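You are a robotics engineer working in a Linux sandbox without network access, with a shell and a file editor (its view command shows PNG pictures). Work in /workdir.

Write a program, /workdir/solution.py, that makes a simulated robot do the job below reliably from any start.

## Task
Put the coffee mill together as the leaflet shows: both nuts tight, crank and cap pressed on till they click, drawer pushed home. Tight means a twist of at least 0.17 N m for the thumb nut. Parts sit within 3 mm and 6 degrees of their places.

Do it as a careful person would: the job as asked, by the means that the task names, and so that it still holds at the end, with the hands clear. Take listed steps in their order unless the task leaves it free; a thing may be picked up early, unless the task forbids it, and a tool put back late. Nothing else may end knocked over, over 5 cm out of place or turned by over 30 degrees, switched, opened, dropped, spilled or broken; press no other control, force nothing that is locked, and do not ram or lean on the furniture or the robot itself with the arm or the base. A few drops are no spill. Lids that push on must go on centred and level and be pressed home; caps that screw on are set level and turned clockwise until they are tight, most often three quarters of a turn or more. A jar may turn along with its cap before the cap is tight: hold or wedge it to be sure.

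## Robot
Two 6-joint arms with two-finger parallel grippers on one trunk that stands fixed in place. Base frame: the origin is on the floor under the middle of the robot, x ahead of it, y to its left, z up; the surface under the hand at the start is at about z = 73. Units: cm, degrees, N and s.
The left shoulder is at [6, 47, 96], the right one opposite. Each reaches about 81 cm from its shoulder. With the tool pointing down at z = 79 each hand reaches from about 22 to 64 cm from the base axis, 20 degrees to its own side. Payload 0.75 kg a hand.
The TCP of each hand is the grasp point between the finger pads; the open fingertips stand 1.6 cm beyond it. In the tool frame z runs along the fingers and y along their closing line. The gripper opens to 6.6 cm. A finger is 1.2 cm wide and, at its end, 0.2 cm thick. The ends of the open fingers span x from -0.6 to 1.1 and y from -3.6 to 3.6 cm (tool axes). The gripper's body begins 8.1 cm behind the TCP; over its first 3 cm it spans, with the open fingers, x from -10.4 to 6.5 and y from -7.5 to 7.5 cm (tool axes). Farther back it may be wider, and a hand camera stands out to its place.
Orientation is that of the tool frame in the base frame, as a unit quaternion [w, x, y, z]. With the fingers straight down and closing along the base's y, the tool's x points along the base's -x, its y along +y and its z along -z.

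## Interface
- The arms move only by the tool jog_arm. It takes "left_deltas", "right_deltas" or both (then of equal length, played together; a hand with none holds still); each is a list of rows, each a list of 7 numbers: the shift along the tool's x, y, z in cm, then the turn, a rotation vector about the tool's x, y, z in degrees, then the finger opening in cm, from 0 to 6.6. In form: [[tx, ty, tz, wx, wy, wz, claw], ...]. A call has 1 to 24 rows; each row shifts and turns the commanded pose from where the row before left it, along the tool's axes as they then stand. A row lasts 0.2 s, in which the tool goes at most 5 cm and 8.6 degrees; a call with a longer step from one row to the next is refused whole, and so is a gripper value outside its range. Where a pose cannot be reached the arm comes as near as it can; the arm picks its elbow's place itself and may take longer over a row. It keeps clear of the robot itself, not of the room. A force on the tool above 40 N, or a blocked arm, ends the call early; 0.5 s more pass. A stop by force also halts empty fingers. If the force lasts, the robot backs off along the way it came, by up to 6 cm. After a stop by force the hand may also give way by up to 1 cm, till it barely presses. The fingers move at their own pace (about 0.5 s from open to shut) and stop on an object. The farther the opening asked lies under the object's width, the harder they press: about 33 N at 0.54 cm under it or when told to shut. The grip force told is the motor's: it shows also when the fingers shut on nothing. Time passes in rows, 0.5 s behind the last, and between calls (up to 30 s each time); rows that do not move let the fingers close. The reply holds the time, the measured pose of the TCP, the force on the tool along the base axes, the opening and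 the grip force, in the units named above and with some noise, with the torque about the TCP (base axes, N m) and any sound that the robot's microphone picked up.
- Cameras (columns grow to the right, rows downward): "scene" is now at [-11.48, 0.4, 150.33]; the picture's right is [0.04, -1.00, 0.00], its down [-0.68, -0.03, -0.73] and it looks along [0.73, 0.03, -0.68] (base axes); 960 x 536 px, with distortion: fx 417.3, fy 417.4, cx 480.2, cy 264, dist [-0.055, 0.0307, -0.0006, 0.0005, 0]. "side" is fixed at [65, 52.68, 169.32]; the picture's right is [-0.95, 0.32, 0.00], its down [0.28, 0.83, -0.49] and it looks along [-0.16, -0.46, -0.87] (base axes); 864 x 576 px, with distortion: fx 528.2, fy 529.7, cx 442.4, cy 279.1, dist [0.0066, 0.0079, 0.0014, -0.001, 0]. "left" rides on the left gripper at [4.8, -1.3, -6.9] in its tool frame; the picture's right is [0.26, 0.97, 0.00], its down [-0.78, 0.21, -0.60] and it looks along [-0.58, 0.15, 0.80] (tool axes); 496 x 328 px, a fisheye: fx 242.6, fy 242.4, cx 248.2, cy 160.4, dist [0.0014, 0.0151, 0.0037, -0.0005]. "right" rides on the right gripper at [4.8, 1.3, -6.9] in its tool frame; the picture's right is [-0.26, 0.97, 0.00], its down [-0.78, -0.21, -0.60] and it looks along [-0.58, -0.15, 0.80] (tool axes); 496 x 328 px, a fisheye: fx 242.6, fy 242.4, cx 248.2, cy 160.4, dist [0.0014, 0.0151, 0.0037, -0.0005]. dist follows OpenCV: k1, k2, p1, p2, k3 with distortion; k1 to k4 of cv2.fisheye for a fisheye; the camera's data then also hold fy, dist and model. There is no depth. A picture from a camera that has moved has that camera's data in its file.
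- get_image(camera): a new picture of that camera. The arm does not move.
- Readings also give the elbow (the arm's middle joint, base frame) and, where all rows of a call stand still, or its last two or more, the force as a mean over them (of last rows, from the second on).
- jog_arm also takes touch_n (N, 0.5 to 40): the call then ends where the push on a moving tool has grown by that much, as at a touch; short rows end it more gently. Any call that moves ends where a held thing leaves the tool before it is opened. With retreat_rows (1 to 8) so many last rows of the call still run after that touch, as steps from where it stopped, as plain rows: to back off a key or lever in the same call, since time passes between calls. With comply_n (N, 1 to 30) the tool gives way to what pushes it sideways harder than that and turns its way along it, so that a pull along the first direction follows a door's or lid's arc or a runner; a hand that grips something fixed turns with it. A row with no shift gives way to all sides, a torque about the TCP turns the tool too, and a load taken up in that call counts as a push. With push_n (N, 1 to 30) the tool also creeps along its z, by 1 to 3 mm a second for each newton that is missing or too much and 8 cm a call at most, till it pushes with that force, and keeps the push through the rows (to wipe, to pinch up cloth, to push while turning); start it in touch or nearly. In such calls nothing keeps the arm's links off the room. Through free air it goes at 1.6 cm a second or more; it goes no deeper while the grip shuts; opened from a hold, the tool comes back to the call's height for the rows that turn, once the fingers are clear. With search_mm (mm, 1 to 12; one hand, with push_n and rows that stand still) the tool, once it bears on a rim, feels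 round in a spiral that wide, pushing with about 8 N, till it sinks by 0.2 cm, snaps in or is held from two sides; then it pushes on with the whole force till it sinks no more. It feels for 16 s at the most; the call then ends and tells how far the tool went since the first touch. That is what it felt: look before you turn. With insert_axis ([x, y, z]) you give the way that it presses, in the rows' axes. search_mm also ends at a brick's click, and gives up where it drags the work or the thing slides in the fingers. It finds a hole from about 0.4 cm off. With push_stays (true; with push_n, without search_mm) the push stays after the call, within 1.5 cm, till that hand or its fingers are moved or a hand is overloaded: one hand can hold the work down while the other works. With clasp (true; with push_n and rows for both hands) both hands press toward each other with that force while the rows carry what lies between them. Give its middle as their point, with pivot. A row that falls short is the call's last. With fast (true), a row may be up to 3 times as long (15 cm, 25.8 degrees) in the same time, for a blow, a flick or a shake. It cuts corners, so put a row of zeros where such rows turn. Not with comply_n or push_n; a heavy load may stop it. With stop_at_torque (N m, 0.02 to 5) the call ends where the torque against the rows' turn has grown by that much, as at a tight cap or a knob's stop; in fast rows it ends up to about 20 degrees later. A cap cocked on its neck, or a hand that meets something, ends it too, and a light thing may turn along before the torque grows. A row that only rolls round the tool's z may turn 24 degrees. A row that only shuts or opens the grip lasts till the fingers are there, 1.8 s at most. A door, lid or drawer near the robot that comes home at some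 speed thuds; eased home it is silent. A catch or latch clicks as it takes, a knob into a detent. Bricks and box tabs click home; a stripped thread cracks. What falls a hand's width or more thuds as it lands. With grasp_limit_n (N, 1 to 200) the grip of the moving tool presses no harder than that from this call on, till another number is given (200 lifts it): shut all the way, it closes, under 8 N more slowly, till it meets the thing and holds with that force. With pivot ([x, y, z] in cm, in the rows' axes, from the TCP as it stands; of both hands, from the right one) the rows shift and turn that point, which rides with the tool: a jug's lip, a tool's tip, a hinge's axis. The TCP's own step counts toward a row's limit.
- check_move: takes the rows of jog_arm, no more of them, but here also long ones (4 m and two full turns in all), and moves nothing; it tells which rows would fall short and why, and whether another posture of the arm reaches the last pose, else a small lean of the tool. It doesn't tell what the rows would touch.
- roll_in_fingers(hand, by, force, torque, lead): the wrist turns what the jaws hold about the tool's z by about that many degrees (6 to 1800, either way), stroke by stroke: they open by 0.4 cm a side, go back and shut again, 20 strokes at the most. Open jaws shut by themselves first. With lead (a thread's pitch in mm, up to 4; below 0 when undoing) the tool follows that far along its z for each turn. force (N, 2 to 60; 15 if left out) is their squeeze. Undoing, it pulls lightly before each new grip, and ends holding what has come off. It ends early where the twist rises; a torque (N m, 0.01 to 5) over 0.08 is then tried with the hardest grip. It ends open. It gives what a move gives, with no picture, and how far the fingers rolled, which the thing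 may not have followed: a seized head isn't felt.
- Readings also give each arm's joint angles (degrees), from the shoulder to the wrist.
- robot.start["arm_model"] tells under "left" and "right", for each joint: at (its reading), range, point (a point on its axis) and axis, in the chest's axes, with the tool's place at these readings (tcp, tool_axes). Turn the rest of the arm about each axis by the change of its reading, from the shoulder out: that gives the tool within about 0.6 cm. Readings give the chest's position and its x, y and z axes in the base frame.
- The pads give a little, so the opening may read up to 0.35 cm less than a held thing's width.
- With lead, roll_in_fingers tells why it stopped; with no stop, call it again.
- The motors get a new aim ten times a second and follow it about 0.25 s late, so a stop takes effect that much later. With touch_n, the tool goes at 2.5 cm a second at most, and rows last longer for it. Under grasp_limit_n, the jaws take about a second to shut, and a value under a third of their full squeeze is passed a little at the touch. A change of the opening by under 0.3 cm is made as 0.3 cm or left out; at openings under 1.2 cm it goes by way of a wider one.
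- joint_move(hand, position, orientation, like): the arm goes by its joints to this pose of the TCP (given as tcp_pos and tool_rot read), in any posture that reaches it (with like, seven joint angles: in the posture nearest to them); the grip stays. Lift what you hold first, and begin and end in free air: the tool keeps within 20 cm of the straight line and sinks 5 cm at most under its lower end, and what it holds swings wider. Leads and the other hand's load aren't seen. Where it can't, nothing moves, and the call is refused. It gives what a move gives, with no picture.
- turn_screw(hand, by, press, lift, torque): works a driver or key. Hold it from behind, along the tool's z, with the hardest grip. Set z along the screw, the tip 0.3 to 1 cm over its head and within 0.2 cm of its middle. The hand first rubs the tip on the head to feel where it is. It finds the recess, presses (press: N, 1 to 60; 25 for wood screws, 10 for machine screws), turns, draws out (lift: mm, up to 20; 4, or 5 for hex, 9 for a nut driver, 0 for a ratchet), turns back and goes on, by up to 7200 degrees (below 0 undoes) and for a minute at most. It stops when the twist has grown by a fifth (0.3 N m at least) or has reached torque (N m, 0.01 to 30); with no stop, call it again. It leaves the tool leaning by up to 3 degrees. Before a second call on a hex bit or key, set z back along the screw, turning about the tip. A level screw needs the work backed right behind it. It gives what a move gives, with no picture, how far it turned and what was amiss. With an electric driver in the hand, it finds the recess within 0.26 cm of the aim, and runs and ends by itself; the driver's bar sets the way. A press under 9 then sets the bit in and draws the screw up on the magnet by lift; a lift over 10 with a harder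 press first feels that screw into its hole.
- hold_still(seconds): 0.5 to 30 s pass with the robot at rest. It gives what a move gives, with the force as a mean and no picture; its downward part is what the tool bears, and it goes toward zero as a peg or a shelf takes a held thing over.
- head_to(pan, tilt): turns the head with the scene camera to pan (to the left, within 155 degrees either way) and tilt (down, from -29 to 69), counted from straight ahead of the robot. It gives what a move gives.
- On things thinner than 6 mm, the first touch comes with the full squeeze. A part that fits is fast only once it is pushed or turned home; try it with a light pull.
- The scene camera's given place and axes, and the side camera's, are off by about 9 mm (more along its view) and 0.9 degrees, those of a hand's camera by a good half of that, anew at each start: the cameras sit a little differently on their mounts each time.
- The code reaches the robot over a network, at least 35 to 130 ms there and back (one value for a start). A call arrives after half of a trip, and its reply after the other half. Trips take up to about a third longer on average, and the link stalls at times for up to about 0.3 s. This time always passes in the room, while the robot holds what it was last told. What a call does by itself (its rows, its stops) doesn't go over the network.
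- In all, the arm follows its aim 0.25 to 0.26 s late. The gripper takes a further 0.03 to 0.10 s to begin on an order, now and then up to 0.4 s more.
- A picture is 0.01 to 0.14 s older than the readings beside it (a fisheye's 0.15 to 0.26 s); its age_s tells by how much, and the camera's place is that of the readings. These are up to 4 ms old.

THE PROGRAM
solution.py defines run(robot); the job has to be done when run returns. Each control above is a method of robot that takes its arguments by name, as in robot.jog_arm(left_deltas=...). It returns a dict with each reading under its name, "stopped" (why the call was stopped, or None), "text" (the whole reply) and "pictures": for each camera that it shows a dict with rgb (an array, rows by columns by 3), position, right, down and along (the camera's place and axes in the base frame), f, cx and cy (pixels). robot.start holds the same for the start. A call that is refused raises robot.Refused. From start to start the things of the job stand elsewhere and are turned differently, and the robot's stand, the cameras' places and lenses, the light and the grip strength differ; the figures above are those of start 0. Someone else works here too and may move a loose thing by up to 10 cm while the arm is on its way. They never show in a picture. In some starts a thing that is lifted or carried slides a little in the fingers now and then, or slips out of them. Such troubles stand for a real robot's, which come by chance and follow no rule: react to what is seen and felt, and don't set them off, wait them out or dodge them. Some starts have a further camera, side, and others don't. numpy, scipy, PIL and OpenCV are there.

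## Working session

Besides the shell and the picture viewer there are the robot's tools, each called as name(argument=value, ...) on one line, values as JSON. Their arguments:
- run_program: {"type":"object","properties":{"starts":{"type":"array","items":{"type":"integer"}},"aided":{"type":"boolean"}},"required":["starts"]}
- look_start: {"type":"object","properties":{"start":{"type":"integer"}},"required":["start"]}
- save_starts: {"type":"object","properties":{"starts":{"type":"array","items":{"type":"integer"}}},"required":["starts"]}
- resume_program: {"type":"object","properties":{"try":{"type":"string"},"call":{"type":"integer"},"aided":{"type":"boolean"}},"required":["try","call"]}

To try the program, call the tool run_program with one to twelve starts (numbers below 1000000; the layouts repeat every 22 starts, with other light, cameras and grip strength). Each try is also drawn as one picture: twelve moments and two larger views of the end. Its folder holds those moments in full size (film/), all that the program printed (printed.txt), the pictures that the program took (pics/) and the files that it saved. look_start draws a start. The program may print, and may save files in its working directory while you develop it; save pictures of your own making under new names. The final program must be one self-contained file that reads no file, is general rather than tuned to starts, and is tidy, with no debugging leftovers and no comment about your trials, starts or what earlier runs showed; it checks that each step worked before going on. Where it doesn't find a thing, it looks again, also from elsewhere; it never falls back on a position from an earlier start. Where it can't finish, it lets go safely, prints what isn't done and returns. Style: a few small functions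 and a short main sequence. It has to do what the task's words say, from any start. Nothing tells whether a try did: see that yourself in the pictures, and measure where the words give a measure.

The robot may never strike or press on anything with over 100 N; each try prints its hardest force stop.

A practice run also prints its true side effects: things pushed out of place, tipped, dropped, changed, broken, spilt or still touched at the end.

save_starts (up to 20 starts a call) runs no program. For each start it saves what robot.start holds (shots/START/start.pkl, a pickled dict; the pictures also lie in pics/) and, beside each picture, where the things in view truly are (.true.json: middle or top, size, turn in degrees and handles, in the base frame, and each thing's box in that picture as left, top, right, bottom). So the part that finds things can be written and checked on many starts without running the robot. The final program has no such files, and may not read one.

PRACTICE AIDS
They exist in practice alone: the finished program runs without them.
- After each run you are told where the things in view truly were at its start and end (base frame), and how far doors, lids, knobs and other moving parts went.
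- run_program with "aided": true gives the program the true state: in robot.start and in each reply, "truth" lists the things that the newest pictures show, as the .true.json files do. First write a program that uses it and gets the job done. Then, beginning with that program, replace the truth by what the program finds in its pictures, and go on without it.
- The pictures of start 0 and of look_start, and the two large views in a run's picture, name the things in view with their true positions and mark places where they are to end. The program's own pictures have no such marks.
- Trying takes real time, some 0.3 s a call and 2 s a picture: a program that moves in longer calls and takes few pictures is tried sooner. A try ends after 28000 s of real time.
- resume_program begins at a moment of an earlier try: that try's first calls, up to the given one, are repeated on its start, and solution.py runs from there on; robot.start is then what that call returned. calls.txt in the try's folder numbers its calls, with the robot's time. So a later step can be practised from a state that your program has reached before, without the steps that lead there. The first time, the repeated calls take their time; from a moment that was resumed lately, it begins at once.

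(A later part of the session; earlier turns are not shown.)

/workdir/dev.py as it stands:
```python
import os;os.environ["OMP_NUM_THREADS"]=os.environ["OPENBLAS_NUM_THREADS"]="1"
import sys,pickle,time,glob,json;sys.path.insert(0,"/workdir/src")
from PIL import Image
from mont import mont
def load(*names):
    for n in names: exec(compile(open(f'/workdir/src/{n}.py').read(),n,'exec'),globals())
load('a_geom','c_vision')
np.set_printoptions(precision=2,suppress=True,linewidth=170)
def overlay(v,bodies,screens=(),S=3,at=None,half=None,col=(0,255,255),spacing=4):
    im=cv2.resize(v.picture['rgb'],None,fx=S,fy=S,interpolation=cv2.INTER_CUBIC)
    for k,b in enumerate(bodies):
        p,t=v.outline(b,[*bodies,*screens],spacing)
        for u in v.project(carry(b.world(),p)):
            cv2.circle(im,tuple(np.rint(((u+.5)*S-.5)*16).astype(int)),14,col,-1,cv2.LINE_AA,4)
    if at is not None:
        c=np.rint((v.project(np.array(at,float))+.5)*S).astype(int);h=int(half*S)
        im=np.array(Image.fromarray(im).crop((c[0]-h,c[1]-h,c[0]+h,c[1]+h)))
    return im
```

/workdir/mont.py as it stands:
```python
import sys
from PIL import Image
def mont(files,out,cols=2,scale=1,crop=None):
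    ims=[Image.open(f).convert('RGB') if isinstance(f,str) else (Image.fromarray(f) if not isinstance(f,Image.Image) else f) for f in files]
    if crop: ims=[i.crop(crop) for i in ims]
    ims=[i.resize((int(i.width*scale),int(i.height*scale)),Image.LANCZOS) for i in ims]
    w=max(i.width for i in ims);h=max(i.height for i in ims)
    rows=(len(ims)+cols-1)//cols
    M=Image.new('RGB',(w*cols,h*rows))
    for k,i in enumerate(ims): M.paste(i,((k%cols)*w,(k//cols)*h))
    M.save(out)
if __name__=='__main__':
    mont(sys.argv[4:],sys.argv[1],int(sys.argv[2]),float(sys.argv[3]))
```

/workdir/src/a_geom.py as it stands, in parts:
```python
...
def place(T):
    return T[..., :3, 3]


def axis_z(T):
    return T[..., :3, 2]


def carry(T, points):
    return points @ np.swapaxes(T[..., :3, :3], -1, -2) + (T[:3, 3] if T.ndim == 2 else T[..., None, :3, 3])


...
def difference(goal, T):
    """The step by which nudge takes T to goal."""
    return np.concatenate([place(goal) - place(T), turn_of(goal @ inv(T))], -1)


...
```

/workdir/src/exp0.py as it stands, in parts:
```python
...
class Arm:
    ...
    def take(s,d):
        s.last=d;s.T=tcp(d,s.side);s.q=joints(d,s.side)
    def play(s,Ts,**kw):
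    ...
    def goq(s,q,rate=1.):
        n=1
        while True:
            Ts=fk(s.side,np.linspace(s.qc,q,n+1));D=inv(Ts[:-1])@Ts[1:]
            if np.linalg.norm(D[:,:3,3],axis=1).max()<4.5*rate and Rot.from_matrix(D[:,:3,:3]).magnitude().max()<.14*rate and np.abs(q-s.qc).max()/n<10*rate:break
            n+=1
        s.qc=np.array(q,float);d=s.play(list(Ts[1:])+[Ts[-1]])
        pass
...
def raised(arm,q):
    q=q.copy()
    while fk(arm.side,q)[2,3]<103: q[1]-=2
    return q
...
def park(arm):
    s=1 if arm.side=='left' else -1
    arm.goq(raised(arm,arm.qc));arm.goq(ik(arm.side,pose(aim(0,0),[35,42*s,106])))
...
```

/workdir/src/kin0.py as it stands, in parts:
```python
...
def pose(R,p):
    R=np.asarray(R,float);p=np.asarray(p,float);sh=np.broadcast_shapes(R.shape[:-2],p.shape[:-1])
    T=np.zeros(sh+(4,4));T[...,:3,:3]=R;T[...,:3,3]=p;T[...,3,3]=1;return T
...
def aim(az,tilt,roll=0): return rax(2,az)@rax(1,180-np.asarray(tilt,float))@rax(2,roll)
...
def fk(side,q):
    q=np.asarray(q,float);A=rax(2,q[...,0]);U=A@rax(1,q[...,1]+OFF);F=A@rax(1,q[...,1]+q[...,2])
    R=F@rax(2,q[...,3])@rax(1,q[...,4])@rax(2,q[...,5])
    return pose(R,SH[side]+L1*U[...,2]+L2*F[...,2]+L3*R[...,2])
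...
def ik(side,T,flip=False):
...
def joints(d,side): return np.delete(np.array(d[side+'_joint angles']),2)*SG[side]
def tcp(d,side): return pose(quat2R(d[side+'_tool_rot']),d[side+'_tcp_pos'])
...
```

```bash
cd /workdir; cat > m4.py <<'E'
from dev import *
import kin0
from scipy.optimize import least_squares
A=pickle.load(open('armerr.pkl','rb'))
def jac(side,q):
    T=kin0.fk(side,q);return np.stack([difference(kin0.fk(side,q+.01*e),T)/.01 for e in np.eye(6)],-1)
def grav(side,q):
    # gravity torque shape per joint
    def h(q):
        T=kin0.fk(side,q);w=place(T)-20*axis_z(T);el=np.cos(np.radians(q[1]+11.25))*30.6
        return (el*.5*1.+(el+w[2]-96)/2*.8+(w[2]-96)*.3+(carry(T,np.array([-1.,0,-10]))[2]-96)*.7)*.098
    return np.array([(h(q+.01*e)-h(q))/np.radians(.01) for e in np.eye(6)])
for run in A:
  for side in('left','right'):
    es=[a for a in A[run] if a['side']==side and a['sup']>.5];print(run,side,len(es))
    for mode in ('q+tool','+grav','+fric'):
        rows=[];ys=[]
        for a in es:
            q=kin0.ik(side,a['T']);J=jac(side,q);R=a['T'][:3,:3];B=np.zeros((6,6));B[:3,:3]=B[3:,3:]=R
            cols=[J,B]
            if mode!='q+tool':cols.append(J*grav(side,q)*np.array([0,.1,.2,1,1,0]))
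            if mode=='+fric':cols.append(J*np.tanh((a['qc']-a['q'])/.2)*.3)
            rows.append(np.hstack(cols));ys.append(difference(a['true'],a['T']))
        W=np.array([10,10,10,3,3,3.]);M=np.concatenate([r*W[:,None] for r in rows]);y=np.concatenate([v*W for v in ys])
        x=np.linalg.solve(M.T@M+np.eye(M.shape[1])*.3,M.T@y);res=(y-M@x).reshape(-1,6)/W
        print('  ',mode,'rms',res.std(0),'q',x[:6].round(1),'tool',x[6:12].round(2),x[12:].round(1))
E
python3 m4.py
```

```text
006_start0 left 28
   q+tool rms [0.05 0.09 0.07 0.47 0.26 0.24] q [-0.6  0.1 -0.3  1.9  0.4  1.5] tool [ 0.4   0.01 -0.09 -0.14  0.07  1.55] []
   +grav rms [0.04 0.09 0.07 0.47 0.27 0.24] q [-0.6  0.1  0.5  1.9  0.5  1.6] tool [ 0.4   0.02 -0.1  -0.15  0.06  1.56] [ 0.  -0.1  1.1 -0.  -0.1  0. ]
   +fric rms [0.04 0.09 0.06 0.47 0.28 0.23] q [-0.6  0.2  0.3  1.9  0.5  1.6] tool [ 0.39  0.02 -0.1  -0.15  0.06  1.56] [ 0.   0.   0.9  0.   0.1  0.   0.1 -0.1 -0.1  0.1 -0.1  0.3]
006_start0 right 27
   q+tool rms [0.06 0.05 0.06 0.14 0.18 0.15] q [ 0.4  0.2 -0.3 -0.7 -0.1 -0.5] tool [ 0.44  0.04 -0.26  0.18 -0.02 -0.55] []
   +grav rms [0.06 0.05 0.05 0.14 0.18 0.15] q [ 0.4 -0.4 -0.6 -0.7 -0.1 -0.6] tool [ 0.44  0.04 -0.24  0.18 -0.02 -0.56] [ 0.  -0.5 -0.5 -0.   0.2  0. ]
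   +fric rms [0.06 0.05 0.05 0.15 0.17 0.15] q [ 0.4 -0.4 -0.3 -0.7 -0.1 -0.6] tool [ 0.44  0.04 -0.26  0.18 -0.01 -0.55] [ 0.  -0.5 -0.2  0.   0.2  0.  -0.  -0.  -0.1  0.2  0.   0.2]
006_start2 left 21
   q+tool rms [0.07 0.07 0.09 0.17 0.25 0.2 ] q [ 0.6  0.  -0.6 -1.5  1.4 -1.4] tool [-0.82 -0.29 -1.02  0.62  0.03 -1.43] []
   +grav rms [0.06 0.08 0.08 0.19 0.26 0.2 ] q [ 0.6 -0.2  0.1 -1.5  1.4 -1.4] tool [-0.82 -0.27 -1.05  0.59  0.04 -1.41] [ 0.  -0.3  0.9 -0.1  0.4  0. ]
   +fric rms [0.06 0.07 0.09 0.18 0.25 0.19] q [ 0.6 -0.3  0.2 -1.6  1.3 -1.4] tool [-0.82 -0.26 -1.03  0.55  0.02 -1.39] [ 0.  -0.3  0.9 -0.1  0.3  0.  -0.1 -0.1 -0.1 -0.1 -0.6 -0. ]
006_start2 right 5
   q+tool rms [0.06 0.11 0.07 0.09 0.15 0.13] q [-0.9 -1.5  1.9  3.  -1.5 -1.5] tool [ 0.05  0.11 -2.34 -0.09 -0.06 -1.5 ] []
   +grav rms [0.05 0.11 0.05 0.11 0.14 0.12] q [-0.9 -2.1  0.7  3.  -1.3 -1.5] tool [ 0.05  0.11 -2.25 -0.1  -0.08 -1.53] [ 0.  -0.4 -1.6 -0.5  0.5  0. ]
   +fric rms [0.04 0.06 0.04 0.2  0.11 0.12] q [-0.9 -1.   1.1  3.1 -1.7 -1.6] tool [ 0.08  0.09 -2.41 -0.07 -0.08 -1.6 ] [ 0.   0.5 -1.1 -0.3  0.6  0.  -0.4  0.1  0.7 -0.2 -0.8  0.3]
006_start3 left 27
   q+tool rms [0.07 0.06 0.05 0.15 0.2  0.27] q [-0.8  0.2 -0.5  2.5  0.6 -0.9] tool [ 0.37 -0.01 -0.03 -0.14  0.1  -0.85] []
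   +grav rms [0.07 0.06 0.05 0.15 0.19 0.27] q [-0.8 -0.  -0.5  2.5  0.5 -0.9] tool [ 0.37 -0.01  0.01 -0.14  0.07 -0.86] [ 0.  -0.1 -0.1 -0.2 -0.3  0. ]
   +fric rms [0.07 0.06 0.05 0.15 0.18 0.28] q [-0.8  0.  -0.5  2.5  0.5 -0.9] tool [ 0.37 -0.01  0.01 -0.14  0.07 -0.86] [ 0.  -0.1 -0.1 -0.3 -0.3  0.   0.  -0.1 -0.1 -0.2  0.  -0.4]
006_start3 right 26
   q+tool rms [0.07 0.06 0.04 0.15 0.18 0.19] q [ 0.4 -0.2  0.2 -0.9 -0.4 -0.3] tool [ 0.43  0.06 -0.11  0.21 -0.06 -0.34] []
   +grav rms [0.07 0.06 0.04 0.16 0.16 0.19] q [ 0.4 -0.2 -0.2 -0.8 -0.5 -0.3] tool [ 0.42  0.06 -0.08  0.23 -0.09 -0.35] [ 0.   0.1 -0.7 -0.3  0.   0. ]
   +fric rms [0.07 0.06 0.04 0.16 0.15 0.19] q [ 0.4 -0.2 -0.3 -0.8 -0.5 -0.3] tool [ 0.42  0.06 -0.08  0.23 -0.09 -0.35] [ 0.   0.1 -0.7 -0.3  0.1  0.   0.   0.   0.1  0.1 -0.2  0.1]
```

```bash
cd /workdir; cat src/kin0.py src/exp0.py > solution.py; cat >> solution.py <<'E'
def run(robot):
    L=Arm(robot,'left');R=Arm(robot,'right');out=[]
    park(L);park(R)
    def rec(a,tag): out.append(dict(tag=tag,side=a.side,qc=a.qc.copy(),last={k:v for k,v in a.last.items() if k not in('pictures','text','truth')}))
    for a,T in ((R,pose(aim(40,40),[55.5,0.5,92])),(L,pose(aim(-40,10,20),[40,15,85]))):
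        q0=ik(a.side,T);a.goq(raised(a,q0));a.goq(q0);rec(a,'go')
        for s,n in ((-1,16),(1,24),(-1,24),(1,8)):
            for k in range(n):
                a.qc=a.qc+s*.2;a.play([fk(a.side,a.qc)]);rec(a,'step')
        for k in range(3):
            a.take(robot.hold_still(seconds=3));rec(a,'hold')
        for s,n in ((-1,30),(1,30)):
            for k in range(n):
                a.qc=a.qc+s*np.array([.05,.1,.05,.05,.05,.05]);a.play([fk(a.side,a.qc)]);rec(a,'fine')
        park(a)
    pickle.dump(out,open('log.pkl','wb'))
E
```

```text
(no output)
```

run_program(starts=[0,4])

```text
start 0: the program ran to its end; ended at 267 s after 282 calls; force stops 0; side effects: none; picture: runs/007_start0/film.png
truly, at the start (base frame, cm): burr spindle middle [65.2, 10.2, 79.5], turned -70.0 degrees; burr ring middle [40.7, -2.2, 74.9], turned 144.0 degrees; bean hopper middle [59.3, -12.5, 77.2], turned -173.0 degrees; hopper lid middle [41.8, -26.8, 75.4], turned -149.0 degrees; setting collar middle [50.7, -37.5, 73.6], turned -27.0 degrees; grounds drawer middle [44.7, 13.8, 76.4], turned -93.0 degrees; thumb nut middle [48.7, -13.7, 75.3], turned -56.0 degrees; thumb nut middle [52.2, -25.7, 75.3], turned 2.0 degrees; mill crank middle [58.5, 35.9, 74.8], turned 25.0 degrees; spindle cap middle [63.3, -35.6, 73.9], turned 179.0 degrees; mill box middle [55.5, 0.5, 79.1], turned -90.0 degrees; coffee mill board middle [54.5, 0.5, 73.7], turned -90.0 degrees
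truly, at the end (base frame, cm): burr spindle middle [65.2, 10.2, 79.5], turned -70.0 degrees; burr ring middle [40.7, -2.2, 74.9], turned 144.0 degrees; bean hopper middle [59.3, -12.5, 77.2], turned -173.0 degrees; hopper lid middle [41.8, -26.8, 75.4], turned -149.0 degrees; setting collar middle [50.7, -37.5, 73.6], turned -27.0 degrees; grounds drawer middle [44.7, 13.8, 76.4], turned -93.0 degrees; thumb nut middle [48.7, -13.7, 75.3], turned -56.0 degrees; thumb nut middle [52.2, -25.7, 75.3], turned 2.0 degrees; mill crank middle [58.5, 35.9, 74.8], turned 25.0 degrees; spindle cap middle [63.3, -35.6, 73.9], turned 179.0 degrees

start 4: the program ran to its end; ended at 259 s after 282 calls; force stops 0; side effects: none; picture: runs/007_start4/film.png
truly, at the start (base frame, cm): burr spindle middle [63.1, 30.9, 79.5], turned -25.0 degrees; burr ring middle [52.4, 17.1, 75.3], turned 165.0 degrees; bean hopper middle [54.5, -14.5, 77.2], turned 0.0 degrees; hopper lid middle [65.4, -22.4, 75.4], turned 101.0 degrees; setting collar middle [53.6, -29.9, 75.1], turned -69.0 degrees; grounds drawer middle [40.2, 12.3, 76.2], turned 136.0 degrees; thumb nut middle [43.9, -8.5, 75.3], turned -15.0 degrees; thumb nut middle [42.8, -22.9, 75.3], turned 58.0 degrees; mill crank middle [53.8, 26.0, 75.6], turned 140.0 degrees; spindle cap middle [43.8, -4.3, 75.4], turned -162.0 degrees; mill box middle [55.5, 0.5, 79.1], turned -90.0 degrees; coffee mill board middle [54.5, 0.5, 73.7], turned -90.0 degrees
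truly, at the end (base frame, cm): burr spindle middle [63.1, 30.9, 79.5], turned -25.0 degrees; burr ring middle [52.4, 17.1, 75.3], turned 165.0 degrees; bean hopper middle [54.5, -14.5, 77.2], turned 0.0 degrees; hopper lid middle [65.4, -22.4, 75.4], turned 101.0 degrees; setting collar middle [53.6, -29.9, 75.1], turned -69.0 degrees; grounds drawer middle [40.2, 12.3, 76.2], turned 136.0 degrees; thumb nut middle [43.9, -8.5, 75.3], turned -15.0 degrees; thumb nut middle [42.8, -22.9, 75.3], turned 58.0 degrees; mill crank middle [53.8, 26.0, 75.6], turned 140.0 degrees; spindle cap middle [43.8, -4.3, 75.4], turned -162.0 degrees
```

```bash
cd /workdir; python3 -c "import matplotlib; print(matplotlib.__version__)"; cat > plot.py <<'E'
import numpy as np,cv2
def plot(series,w=320,h=240,title=''):
    im=np.full((h,w,3),255,np.uint8);A=np.concatenate([np.asarray(s) for s in series]);lo,hi=A.min(0),A.max(0)+1e-9
    for s,c in zip(series,[(200,0,0),(0,0,200),(0,150,0),(150,0,150),(0,0,0),(200,150,0)]*3):
        p=((np.asarray(s)-lo)/(hi-lo)*[w-20,-(h-40)]+[10,h-10]).astype(np.int32)
        cv2.polylines(im,[p],False,c,1)
        for u in p:cv2.circle(im,tuple(map(int,u)),1,c,-1)
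    cv2.putText(im,f'{title} x {lo[0]:.1f}..{hi[0]:.1f} y {lo[1]:.2f}..{hi[1]:.2f}',(3,14),0,.42,(0,0,0),1);return im
E
cat > m5.py <<'E'
from dev import *
import kin0
from plot import plot
def jac(side,q):
    T=kin0.fk(side,q);return np.stack([difference(kin0.fk(side,q+.01*e),T)/.01 for e in np.eye(6)],-1)
def getq(d,side):
    q=kin0.joints(d,side);J=jac(side,q);W=np.array([100]*3+[25]*3)
    return q+np.linalg.lstsq(np.vstack([J*W[:,None],np.eye(6)*25]),np.r_[difference(kin0.tcp(d,side),kin0.fk(side,q))*W,np.zeros(6)],rcond=None)[0]
ims=[]
for run in ('007_start0','007_start4'):
  O=pickle.load(open(f'runs/{run}/log.pkl','rb'))
  for side in('right','left'):
    es=[e for e in O if e['side']==side];qc=np.array([e['qc'] for e in es]);q=np.array([getq(e['last'],side) for e in es])
    tau=np.array([(jac(side,x)*np.array([.01]*3+[np.pi/180]*3)[:,None]*180/np.pi).T@np.r_[e['last'][side+'_ft_force'],e['last'][side+'_torque']] for e,x in zip(es,q)])
    k=[np.polyfit((qc-q)[:,j],tau[:,j],1) for j in range(6)]
    print(run,side,'K Nm/rad',np.array(k)[:,0]*57.3,'zero',-np.array(k)[:,1]/np.array(k)[:,0],'res deg',np.array([np.std(tau[:,j]-np.polyval(k[j],(qc-q)[:,j]))/abs(k[j][0]) for j in range(6)]),'\n   band',(qc-q).min(0),(qc-q).max(0))
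    f=np.array([e['tag']=='fine' for e in es])
    ims+=[plot([np.c_[qc[m,j]-qc[0,j],q[m,j]-qc[0,j]] for m in(~f,f)],300,220,f'{j}') for j in range(6)]
mont(ims,'v/a.png',6)
E
python3 m5.py
```

```text
007_start0 right K Nm/rad [-59.97 -97.49  44.38 -12.85 -94.12  -2.19] zero [ 0.06 -0.73  0.59  0.08 -0.8   0.26] res deg [0.38 0.63 2.41 0.47 0.72 1.51] 
   band [-0.34 -2.48  0.28 -0.49 -1.37 -0.42] [ 0.32  0.29  1.34  0.59 -0.01  0.53]
007_start0 left K Nm/rad [ -30.78 -110.84  -90.73  -12.11  -59.28   -5.3 ] zero [-0.11 -0.17  0.14  0.08 -0.24 -0.13] res deg [0.5  0.26 0.65 0.58 0.54 0.5 ] 
   band [-0.43 -1.44 -0.39 -0.37 -0.64 -0.72] [0.3  0.54 0.66 0.46 0.34 0.39]
007_start4 right K Nm/rad [-60.08 -95.78 -35.12  -9.08 -96.84  -0.84] zero [ 0.09 -0.41  0.67 -0.13 -0.51  0.22] res deg [0.4  0.68 3.15 0.61 0.74 3.85] 
   band [-0.27 -2.28 -0.68 -0.85 -1.17 -0.42] [0.31 0.34 1.05 0.45 0.48 0.54]
007_start4 left K Nm/rad [  -9.87 -137.22 -145.24  -12.14  -72.8    -3.58] zero [-0.05 -0.25  0.16  0.01 -0.26 -0.06] res deg [1.57 0.23 0.34 0.46 0.31 0.77] 
   band [-0.29 -1.49 -0.54 -0.46 -0.73 -0.61] [0.26 0.48 0.95 0.41 0.25 0.3 ]Traceback (most recent call last):
  File "<string>", line 1, in <module>
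    import matplotlib; print(matplotlib.__version__)
    ^^^^^^^^^^^^^^^^^
ModuleNotFoundError: No module named 'matplotlib'
```

View /workdir/v/a.png

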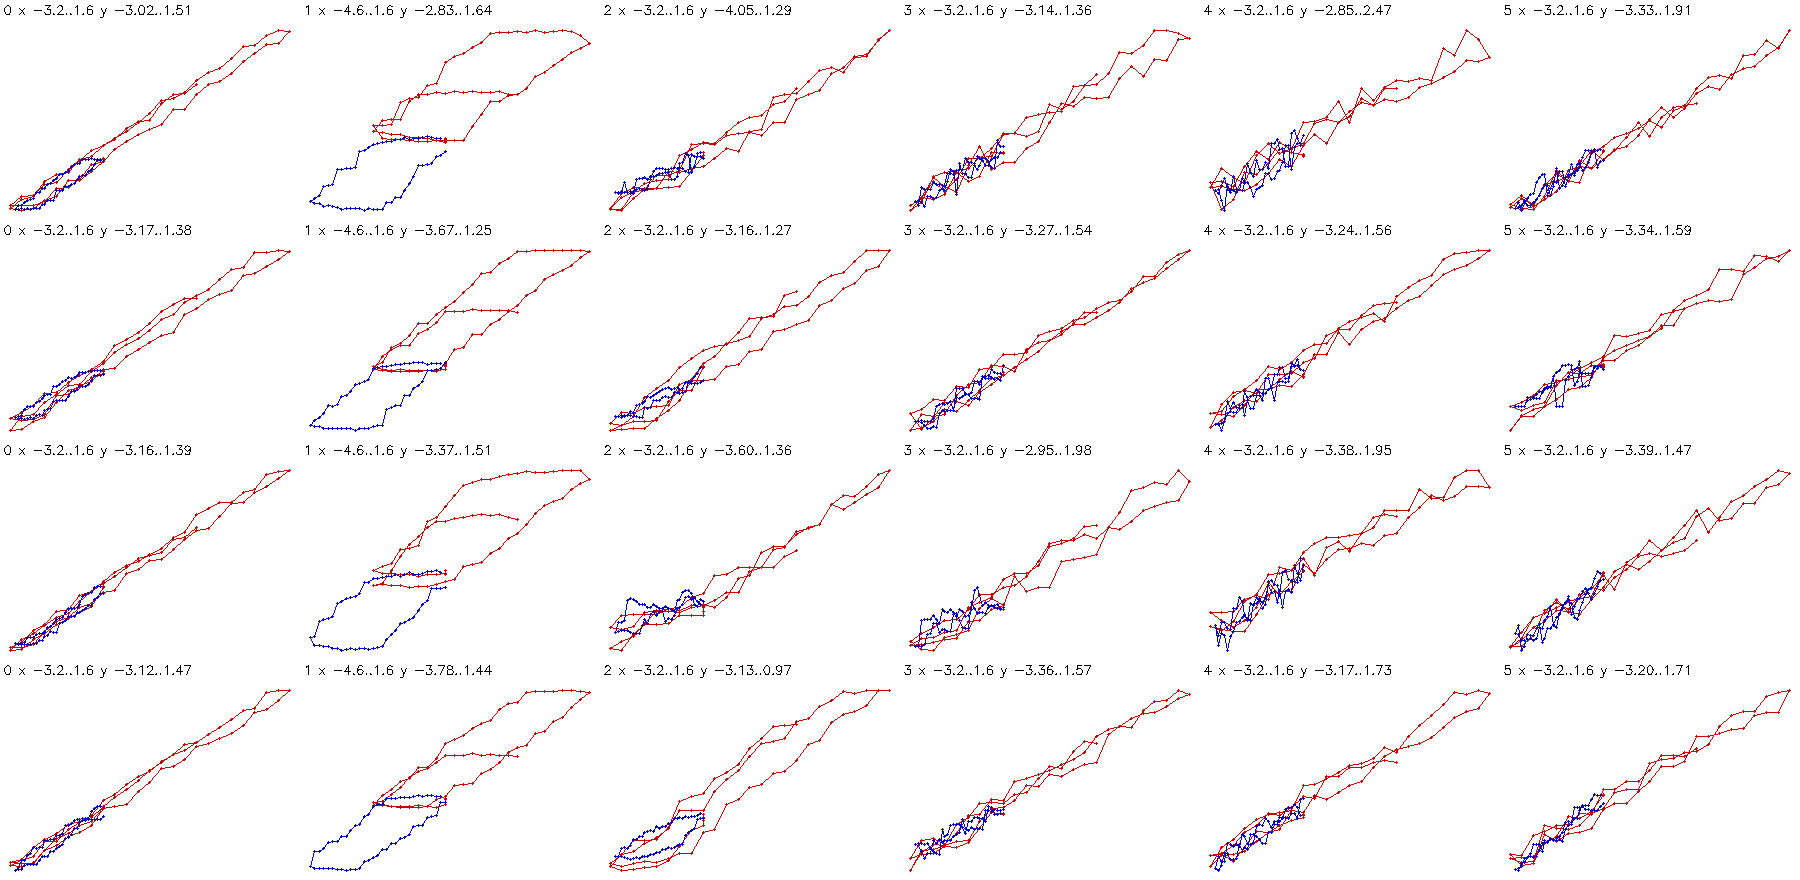

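```bash
cd /workdir; ls; ls src runs; wc -l src/* *.py; cat src/a_geom.py
```

```text
armerr.pkl
base0.py
common.py
dev.py
dump.py
m0.py
m1.py
m2.py
m3.py
m4.py
m5.py
mont.py
pf.py
pics
plot.py
runs
shots
show_parts.py
solution.py
src
start0
tri.py
v
vis.py
runs:
003_start10
004_start10
005_start0
005_start2
005_start7
006_start0
006_start2
006_start3
007_start0
007_start4

src:
a_geom.py
c_vision.py
exp0.py
kin0.py
  199 src/a_geom.py
  166 src/c_vision.py
   64 src/exp0.py
   36 src/kin0.py
   30 base0.py
   39 common.py
   18 dev.py
    9 dump.py
   27 m0.py
   23 m1.py
   19 m2.py
    7 m3.py
   26 m4.py
   19 m5.py
   13 mont.py
   48 pf.py
    8 plot.py
   11 show_parts.py
  116 solution.py
   14 tri.py
   22 vis.py
  914 total
import itertools

import cv2
import numpy as np
from scipy.spatial import ConvexHull
from scipy.spatial.transform import Rotation

# ---------------------------------------------------------------- poses (4 x 4 matrices; cm and degrees)

X, Y, Z = np.eye(3)
inv, norm = np.linalg.inv, np.linalg.norm


def unit(v):
    return v / (norm(v, axis=-1, keepdims=True) + 1e-12)


def wrap(angle):
    return (angle + 180) % 360 - 180


def bearing(v):
    return np.degrees(np.arctan2(v[..., 1], v[..., 0]))


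def angle_between(a, b):
    return np.degrees(np.arccos(np.clip((unit(a) * unit(b)).sum(-1), -1, 1)))


def shift(v):
    v = np.asarray(v, float)
    T = np.tile(np.eye(4), v.shape[:-1] + (1, 1))
    T[..., :3, 3] = v
    return T


def turn(vector):
    """The pose that turns by this rotation vector."""
    vector = np.asarray(vector, float)
    T = shift(np.zeros_like(vector))
    T[..., :3, :3] = Rotation.from_rotvec(vector.reshape(-1, 3), degrees=True).as_matrix().reshape(T.shape[:-2] + (3, 3))
    return T


def spin(axis, angle):
    return turn(np.multiply.outer(angle, axis))


def turn_of(T):
    vector = Rotation.from_matrix(T[..., :3, :3].reshape(-1, 3, 3)).as_rotvec(degrees=True)
    return vector.reshape(T.shape[:-2] + (3,))


def place(T):
    return T[..., :3, 3]


def axis_z(T):
    return T[..., :3, 2]


def carry(T, points):
    return points @ np.swapaxes(T[..., :3, :3], -1, -2) + (T[:3, 3] if T.ndim == 2 else T[..., None, :3, 3])


def nudge(T, step):
    """T shifted by step[:3] and turned about its own origin by step[3:], both along the outer axes."""
    return shift(place(T) + step[..., :3]) @ turn(step[..., 3:]) @ shift(-place(T)) @ T


def difference(goal, T):
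    """The step by which nudge takes T to goal."""
    return np.concatenate([place(goal) - place(T), turn_of(goal @ inv(T))], -1)


def aim(azimuth, tilt, roll=0.0):
    """The turn of a tool that points down, leans by tilt toward azimuth and is rolled about itself."""
    return spin(Z, azimuth) @ spin(Y, 180 - np.asarray(tilt, float)) @ spin(Z, roll)


# ---------------------------------------------------------------- solids


class Lathe:
    """A solid of revolution about its z; the (r, z) outline runs counter-clockwise."""

    def __init__(self, paint, outline, at=np.eye(4)):
        self.paint, self.at, self.back = paint, at, inv(at)
        self.a = np.array(outline, float)
        self.d = np.roll(self.a, -1, 0) - self.a
        self.d[self.d[:, 1] == 0, 1] = 2e-3
        self.n = unit(self.d[:, ::-1] * [1, -1])
        self.wall = self.a[:, 0] + self.d[:, 0] / 2 > 0
        around = spin(Z, np.arange(0, 360, 15.0))[:, :3, 0]
        self.corners = np.concatenate([r * around + z * Z for r, z in self.a])

    def edges(self, eye, step):
        """Points, tangents and validity of the creases and contours that face the eye."""
        parts = []
        for i, (r, z) in enumerate(self.a):
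            if r > 0:
                phi = np.linspace(0, 2 * np.pi, max(8, int(2 * np.pi * r / step)), endpoint=False)
                out = np.stack([np.cos(phi), np.sin(phi), 0 * phi], 1)
                p = r * out + z * Z
                front = [((n[0] * out + n[1] * Z) * (eye - p)).sum(1) > 0 for n in self.n[[i - 1, i]]]
                sharp = self.n[i - 1] @ self.n[i] < 0.75
                parts.append((p, np.cross(Z, out), (front[0] ^ front[1]) | (front[0] & sharp)))
            if self.wall[i] and self.n[i, 0] > 0.2:
                cosine = (self.n[i] @ (r, z - eye[2])) / (self.n[i, 0] * np.hypot(*eye[:2]) + 1e-9)
                count = max(1, int(norm(self.d[i]) / step + 0.5))
                rz = self.a[i] + self.d[i] * ((np.arange(count) + 0.5) / count)[:, None]
                for sign in (-1, 1):
                    phi = np.arctan2(eye[1], eye[0]) + sign * np.arccos(np.clip(cosine, -1, 1))
                    plane = np.array([[np.cos(phi), np.sin(phi), 0], Z])
                    parts.append((rz @ plane, np.tile(unit(self.d[i]) @ plane, (count, 1)), np.full(count, abs(cosine) < 1)))
        return [np.concatenate(column) for column in zip(*parts)]

    def hit(self, eye, rays):
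        """The multiple of each ray at which it first meets the solid."""
        (r, z), (dr, dz) = self.a[self.wall].T, self.d[self.wall].T
        u, v = r * dz + dr * (eye[2] - z), dr * rays[:, 2:]
        a = dz ** 2 * (rays[:, :2] ** 2).sum(1, keepdims=True) - v * v
        b = dz ** 2 * (rays[:, :2] @ eye[:2])[:, None] - u * v
        with np.errstate(invalid="ignore", divide="ignore"):
            root = np.sqrt(b * b - a * (dz ** 2 * (eye[:2] @ eye[:2]) - u * u))
            t = np.stack([(root - b) / a, (-root - b) / a])
            along = (eye[2] + t * rays[:, 2:] - z) / dz
            return np.where((t > 0) & (along >= 0) & (along <= 1), t, np.inf).min((0, 2))

    def distance(self, points):
        """Signed distance from the solid."""
        r = np.hypot(points[:, 0], points[:, 1])[:, None] - self.a[self.wall, 0]
        z = points[:, 2:] - self.a[self.wall, 1]
        dr, dz = self.d[self.wall].T
        along = np.clip((r * dr + z * dz) / (dr * dr + dz * dz), 0, 1)
        inside = (((z < 0) != (z < dz)) & (r < dr * z / dz)).sum(1) % 2
        return np.sqrt(((r - along * dr) ** 2 + (z - along * dz) ** 2).min(1)) * (1 - 2 * inside)


class Hull:
    """The convex solid round some corners."""

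    def __init__(self, paint, corners, at=np.eye(4)):
        self.paint, self.at, self.back, self.corners = paint, at, inv(at), np.array(corners, float)
        hull = ConvexHull(self.corners)
        self.planes = np.unique(hull.equations.round(6), axis=0)
        self.lines = []
        for i, (face, others) in enumerate(zip(hull.simplices, hull.neighbors)):
            for k, j in enumerate(others):
                normals = hull.equations[[i, j], :3]
                if i < j and normals[0] @ normals[1] < 0.9999:
                    self.lines.append((*self.corners[np.delete(face, k)], normals))

    def edges(self, eye, step):
        parts = []
        for a, b, normals in self.lines:
            count = max(1, int(norm(b - a) / step))
            front = normals @ (eye - a) > 0
            shown = front[0] != front[1] or (front[0] and normals[0] @ normals[1] < 0.75)
            parts.append((a + np.outer((np.arange(count) + 0.5) / count, b - a), np.tile(unit(b - a), (count, 1)), np.full(count, shown)))
        return [np.concatenate(column) for column in zip(*parts)]

    def hit(self, eye, rays):
        slope = rays @ self.planes[:, :3].T + 1e-12
        t = -(self.planes[:, :3] @ eye + self.planes[:, 3]) / slope
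        enter, leave = np.where(slope < 0, t, -np.inf).max(1), np.where(slope > 0, t, np.inf).min(1)
        return np.where((enter < leave) & (enter > 0), enter, np.inf)

    def distance(self, points):
        return (points @ self.planes[:, :3].T + self.planes[:, 3]).max(1)


def block(paint, xs, ys, zs, at=np.eye(4)):
    return Hull(paint, list(itertools.product(xs, ys, zs)), at)


class Shape:
    """Solids that move as one; all arguments and results are in the shape's own frame."""

    def __init__(self, *solids):
        self.solids = solids
        self.corners = np.concatenate([carry(s.at, s.corners) for s in solids])
        self.middle = (self.corners.min(0) + self.corners.max(0)) / 2
        self.radius = norm(self.corners - self.middle, axis=1).max()

    def edges(self, eye, step):
        parts = [(s, *s.edges(carry(s.back, eye), step)) for s in self.solids]
        return [np.concatenate(column) for column in zip(*[(carry(s.at, p), t @ s.at[:3, :3].T, ok) for s, p, t, ok in parts])]

    def hits(self, eye, rays):
        """For each solid, the multiple of each ray at which it is met."""
        found = np.full((len(self.solids), len(rays)), np.inf)
        near = norm(np.cross(unit(rays), self.middle - eye), axis=1) < self.radius
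        if near.any():
            found[:, near] = [s.hit(carry(s.back, eye), rays[near] @ s.at[:3, :3]) for s in self.solids]
        return found

    def distance(self, points):
        return np.min([s.distance(carry(s.back, points)) for s in self.solids], 0)
```

```bash
cd /workdir; cat src/c_vision.py
```

```text
# ---------------------------------------------------------------- fitting shapes to pictures


class Body:
    """A pose, perhaps with a shape and riding on a parent. fit may move it by about `slack` (6 spreads)."""

    def __init__(self, shape, pose, slack=None, parent=None):
        self.shape, self.pose, self.parent = shape, pose, parent
        self.loosen(slack)

    def loosen(self, slack):
        self.anchor, self.slack = self.pose, None if slack is None else np.repeat(np.array(slack, float), 6 // len(slack))
        return self

    def chain(self):
        return [self] + (self.parent.chain() if self.parent else [])

    def world(self):
        return self.parent.world() @ self.pose if self.parent else self.pose


def camera_pose(picture):
    T = shift(picture["position"])
    T[:3, :3] = Rotation.from_matrix(np.stack([picture[k] for k in ("right", "down", "along")], 1)).as_matrix()
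    return T


class View:
    """A picture, the body of the camera that took it and the parts of the robot that may show in it."""

    def __init__(self, picture, camera, robot_parts=()):
        self.picture, self.camera, self.robot_parts = picture, camera, list(robot_parts)
        self.f, self.fisheye = picture["f"], picture["model"] == "fisheye"
        log = np.log(cv2.GaussianBlur(picture["rgb"].astype(np.float32), (0, 0), 0.7) + 25)
        self.colour = log @ np.float32([[0.35, 1.0, 0.5], [0.45, -1.0, 0.5], [0.2, 0, -1.0]])
        self.size = np.array(log.shape[1::-1])

    def eye(self):
        return place(self.camera.world())

    def project(self, points):
        x, y, z = np.moveaxis(carry(inv(self.camera.world()), points), -1, 0)
        k, p = self.picture["dist"], self.picture
        if self.fisheye:
            r = np.hypot(x, y) + 1e-9
            theta = np.arctan2(r, z)
            scale = theta * np.polyval([*k[3::-1], 1], np.minimum(theta, 1.5) ** 2) / r
            u, v = x * scale, y * scale
        else:
            x, y = x / np.maximum(z, 1), y / np.maximum(z, 1)
            r2 = x * x + y * y
            scale = np.polyval([k[4], k[1], k[0], 1], r2)
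            u = x * scale + 2 * k[2] * x * y + k[3] * (r2 + 2 * x * x)
            v = y * scale + 2 * k[3] * x * y + k[2] * (r2 + 2 * y * y)
        return np.stack([p["f"] * u + p["cx"], p["fy"] * v + p["cy"]], -1)

    def covers(self, pixels, margin=4):
        inside = ((pixels > margin) & (pixels < self.size - 1 - margin)).all(-1)
        return inside & (norm(pixels - self.size / 2, axis=-1) < 258 - margin) if self.fisheye else inside

    def sample(self, image, pixels):
        rows = pixels.reshape(len(pixels), -1, 2).astype(np.float32)
        found = cv2.remap(image, rows, None, cv2.INTER_LINEAR, borderMode=cv2.BORDER_REPLICATE)
        return found.reshape(pixels.shape[:-1] + image.shape[2:])

    def unhidden(self, points, bodies):
        rays, clear = points - self.eye(), np.ones(len(points), bool)
        limit = 1 - 0.12 / norm(rays, axis=1)
        for body in bodies:
            T = body.world()
            clear &= body.shape.hits(carry(inv(T), self.eye()), rays @ T[:3, :3]).min(0) > limit
        return clear

    def outline(self, body, screens, spacing=4):
        """The body's edge points that this view should show, with their tangents, in the body's frame."""
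        T = body.world()
        eye = carry(inv(T), self.eye())
        points, tangents, ok = body.shape.edges(eye, spacing * max(8, norm(eye - body.shape.middle)) / self.f)
        ok &= self.covers(self.project(carry(T, points)))
        points, tangents = points[ok], tangents[ok]
        ok = self.unhidden(carry(T, points), {body, *screens, *self.robot_parts})
        return points[ok], tangents[ok]

    def trace(self, body, points, tangents):
        """Pixels and unit normals of edge points."""
        pixels = self.project(carry(body.world(), points))
        along = unit(self.project(carry(body.world(), points + 0.01 * tangents)) - pixels)
        return pixels, along[:, ::-1] * [1, -1]

    def contrast(self, pixels, normals, reach):
        """Offsets along the normals in half pixels, and how sharply the colour changes there."""
        offsets = np.arange(-2 * reach - 2, 2 * reach + 3) / 2
        line = pixels[:, None] + offsets[:, None] * normals[:, None]
        colours = sum(self.sample(self.colour, line + s * normals[:, None, ::-1] * [1, -1]) for s in (-1.3, 0, 1.3)) / 3
        return offsets[2:-2], norm(colours[:, 3:-1] - colours[:, 1:-3], axis=2) * self.covers(line[:, 2:-2], 2)

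    def nearest_edges(self, pixels, normals, reach):
        """How far along its normal each pixel's best edge lies, and how clear that edge is (0 to 1)."""
        offsets, change = self.contrast(pixels, normals, reach)
        left, mid, right = change[:, :-2], change[:, 1:-1], change[:, 2:]
        clarity = np.where((mid > left) & (mid >= right), mid ** 2 / (mid ** 2 + 0.04 ** 2), 0)
        best = (clarity * mid ** 0.25 * np.exp(-(offsets[1:-1] / reach) ** 2)).argmax(1)[:, None]
        left, mid, right, clarity = [np.take_along_axis(a, best, 1)[:, 0] for a in (left, mid, right, clarity)]
        return offsets[1 + best[:, 0]] + 0.25 * np.clip((right - left) / (2 * mid - left - right + 1e-6), -1, 1), clarity


def edge_rows(view, body, points, tangents, free, reach):
    """Derivatives, offsets and clarity of one body's edge points in one view."""
    pixels, normals = view.trace(body, points, tangents)
    offsets, clarity = view.nearest_edges(pixels, normals, reach)
    points = carry(body.world(), points)
    slope = ((view.project(points + 0.01 * np.eye(3)[:, None]) - pixels) * normals).sum(-1).T / 0.01
    rows = np.zeros((len(points), len(free), 6))
    for i, node in enumerate(free):
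        sign = (node in body.chain()) - (node in view.camera.chain())
        if sign:
            axes = node.parent.world()[:3, :3] if node.parent else np.eye(3)
            rows[:, i] = sign * np.hstack([slope @ axes, np.radians(np.cross(points - place(node.world()), slope)) @ axes])
    return rows.reshape(len(points), -1), offsets, clarity


def fit(views, bodies, screens=(), reaches=(8, 6, 4, 3, 2, 2)):
    """Moves all loose bodies and cameras until the bodies' edges lie on the pictures' edges.

    Each body gets `support`, the share of its edges that were found; each loose one gets `spread`, its covariance.
    """
    free = list(dict.fromkeys(n for b in [*bodies, *(v.camera for v in views)] for n in b.chain() if n.slack is not None))
    prior = np.concatenate([n.slack for n in free]) ** -2.0
    for turn_no, reach in enumerate(reaches):
        if turn_no % 2 == 0:
            outlines = [(v, b, *v.outline(b, [*bodies, *screens])) for v in views for b in bodies]
            outlines = [o for o in outlines if len(o[2])]
        if not outlines:
            break
        found = [edge_rows(*o, free, reach) for o in outlines]
        rows, offsets, clarity = [np.concatenate(column) for column in zip(*found)]
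        clarity = clarity * np.concatenate([np.full(len(o[2]), min(1, 120 / len(o[2]))) for o in outlines])
        pull = prior * np.concatenate([difference(n.anchor, n.pose) for n in free])
        step = np.zeros(len(prior))
        for scale in (reach, reach / 2, reach / 4, reach / 4):
            weighted = rows.T * (clarity / (1 + ((offsets - rows @ step) / scale) ** 2) / (0.5 * reach) ** 2)
            information = weighted @ rows + np.diag(prior)
            step = np.linalg.solve(information, weighted @ offsets + pull)
        for i, node in enumerate(free):
            node.pose = nudge(node.pose, step[6 * i:6 * i + 6])
            node.spread = inv(information)[6 * i:6 * i + 6, 6 * i:6 * i + 6]
    for body in bodies:
        marks = [c * np.exp(-(d - r @ step) ** 2) for o, (r, d, c) in zip(outlines, found) if o[1] is body] if outlines else []
        body.points = sum(map(len, marks))
        body.support = np.concatenate(marks).mean() if marks else 0.0


def slide(view, bodies, screens, reach):
    """The shift in pixels that lays the bodies' outline best on the picture's edges, and the mean clarity there."""
    traces = [view.trace(b, *view.outline(b, [*bodies, *screens], 6)) for b in bodies]
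    pixels, normals = [np.concatenate(column) for column in zip(*traces)]
    if not len(pixels):
        return np.zeros(2), 0.0
    offsets, change = view.contrast(pixels, normals, int(1.5 * reach) + 1)
    clarity = cv2.GaussianBlur(change ** 2 / (change ** 2 + 0.06 ** 2), (9, 1), 0)
    grid = np.mgrid[-reach:reach + 1, -reach:reach + 1].reshape(2, -1).T
    score = np.take_along_axis(clarity, np.rint(2 * (normals @ grid.T - offsets[0])).astype(int), 1).mean(0)
    best = (score * (1 - 0.1 * (grid ** 2).sum(1) / reach ** 2)).argmax()
    return grid[best], score[best]
```

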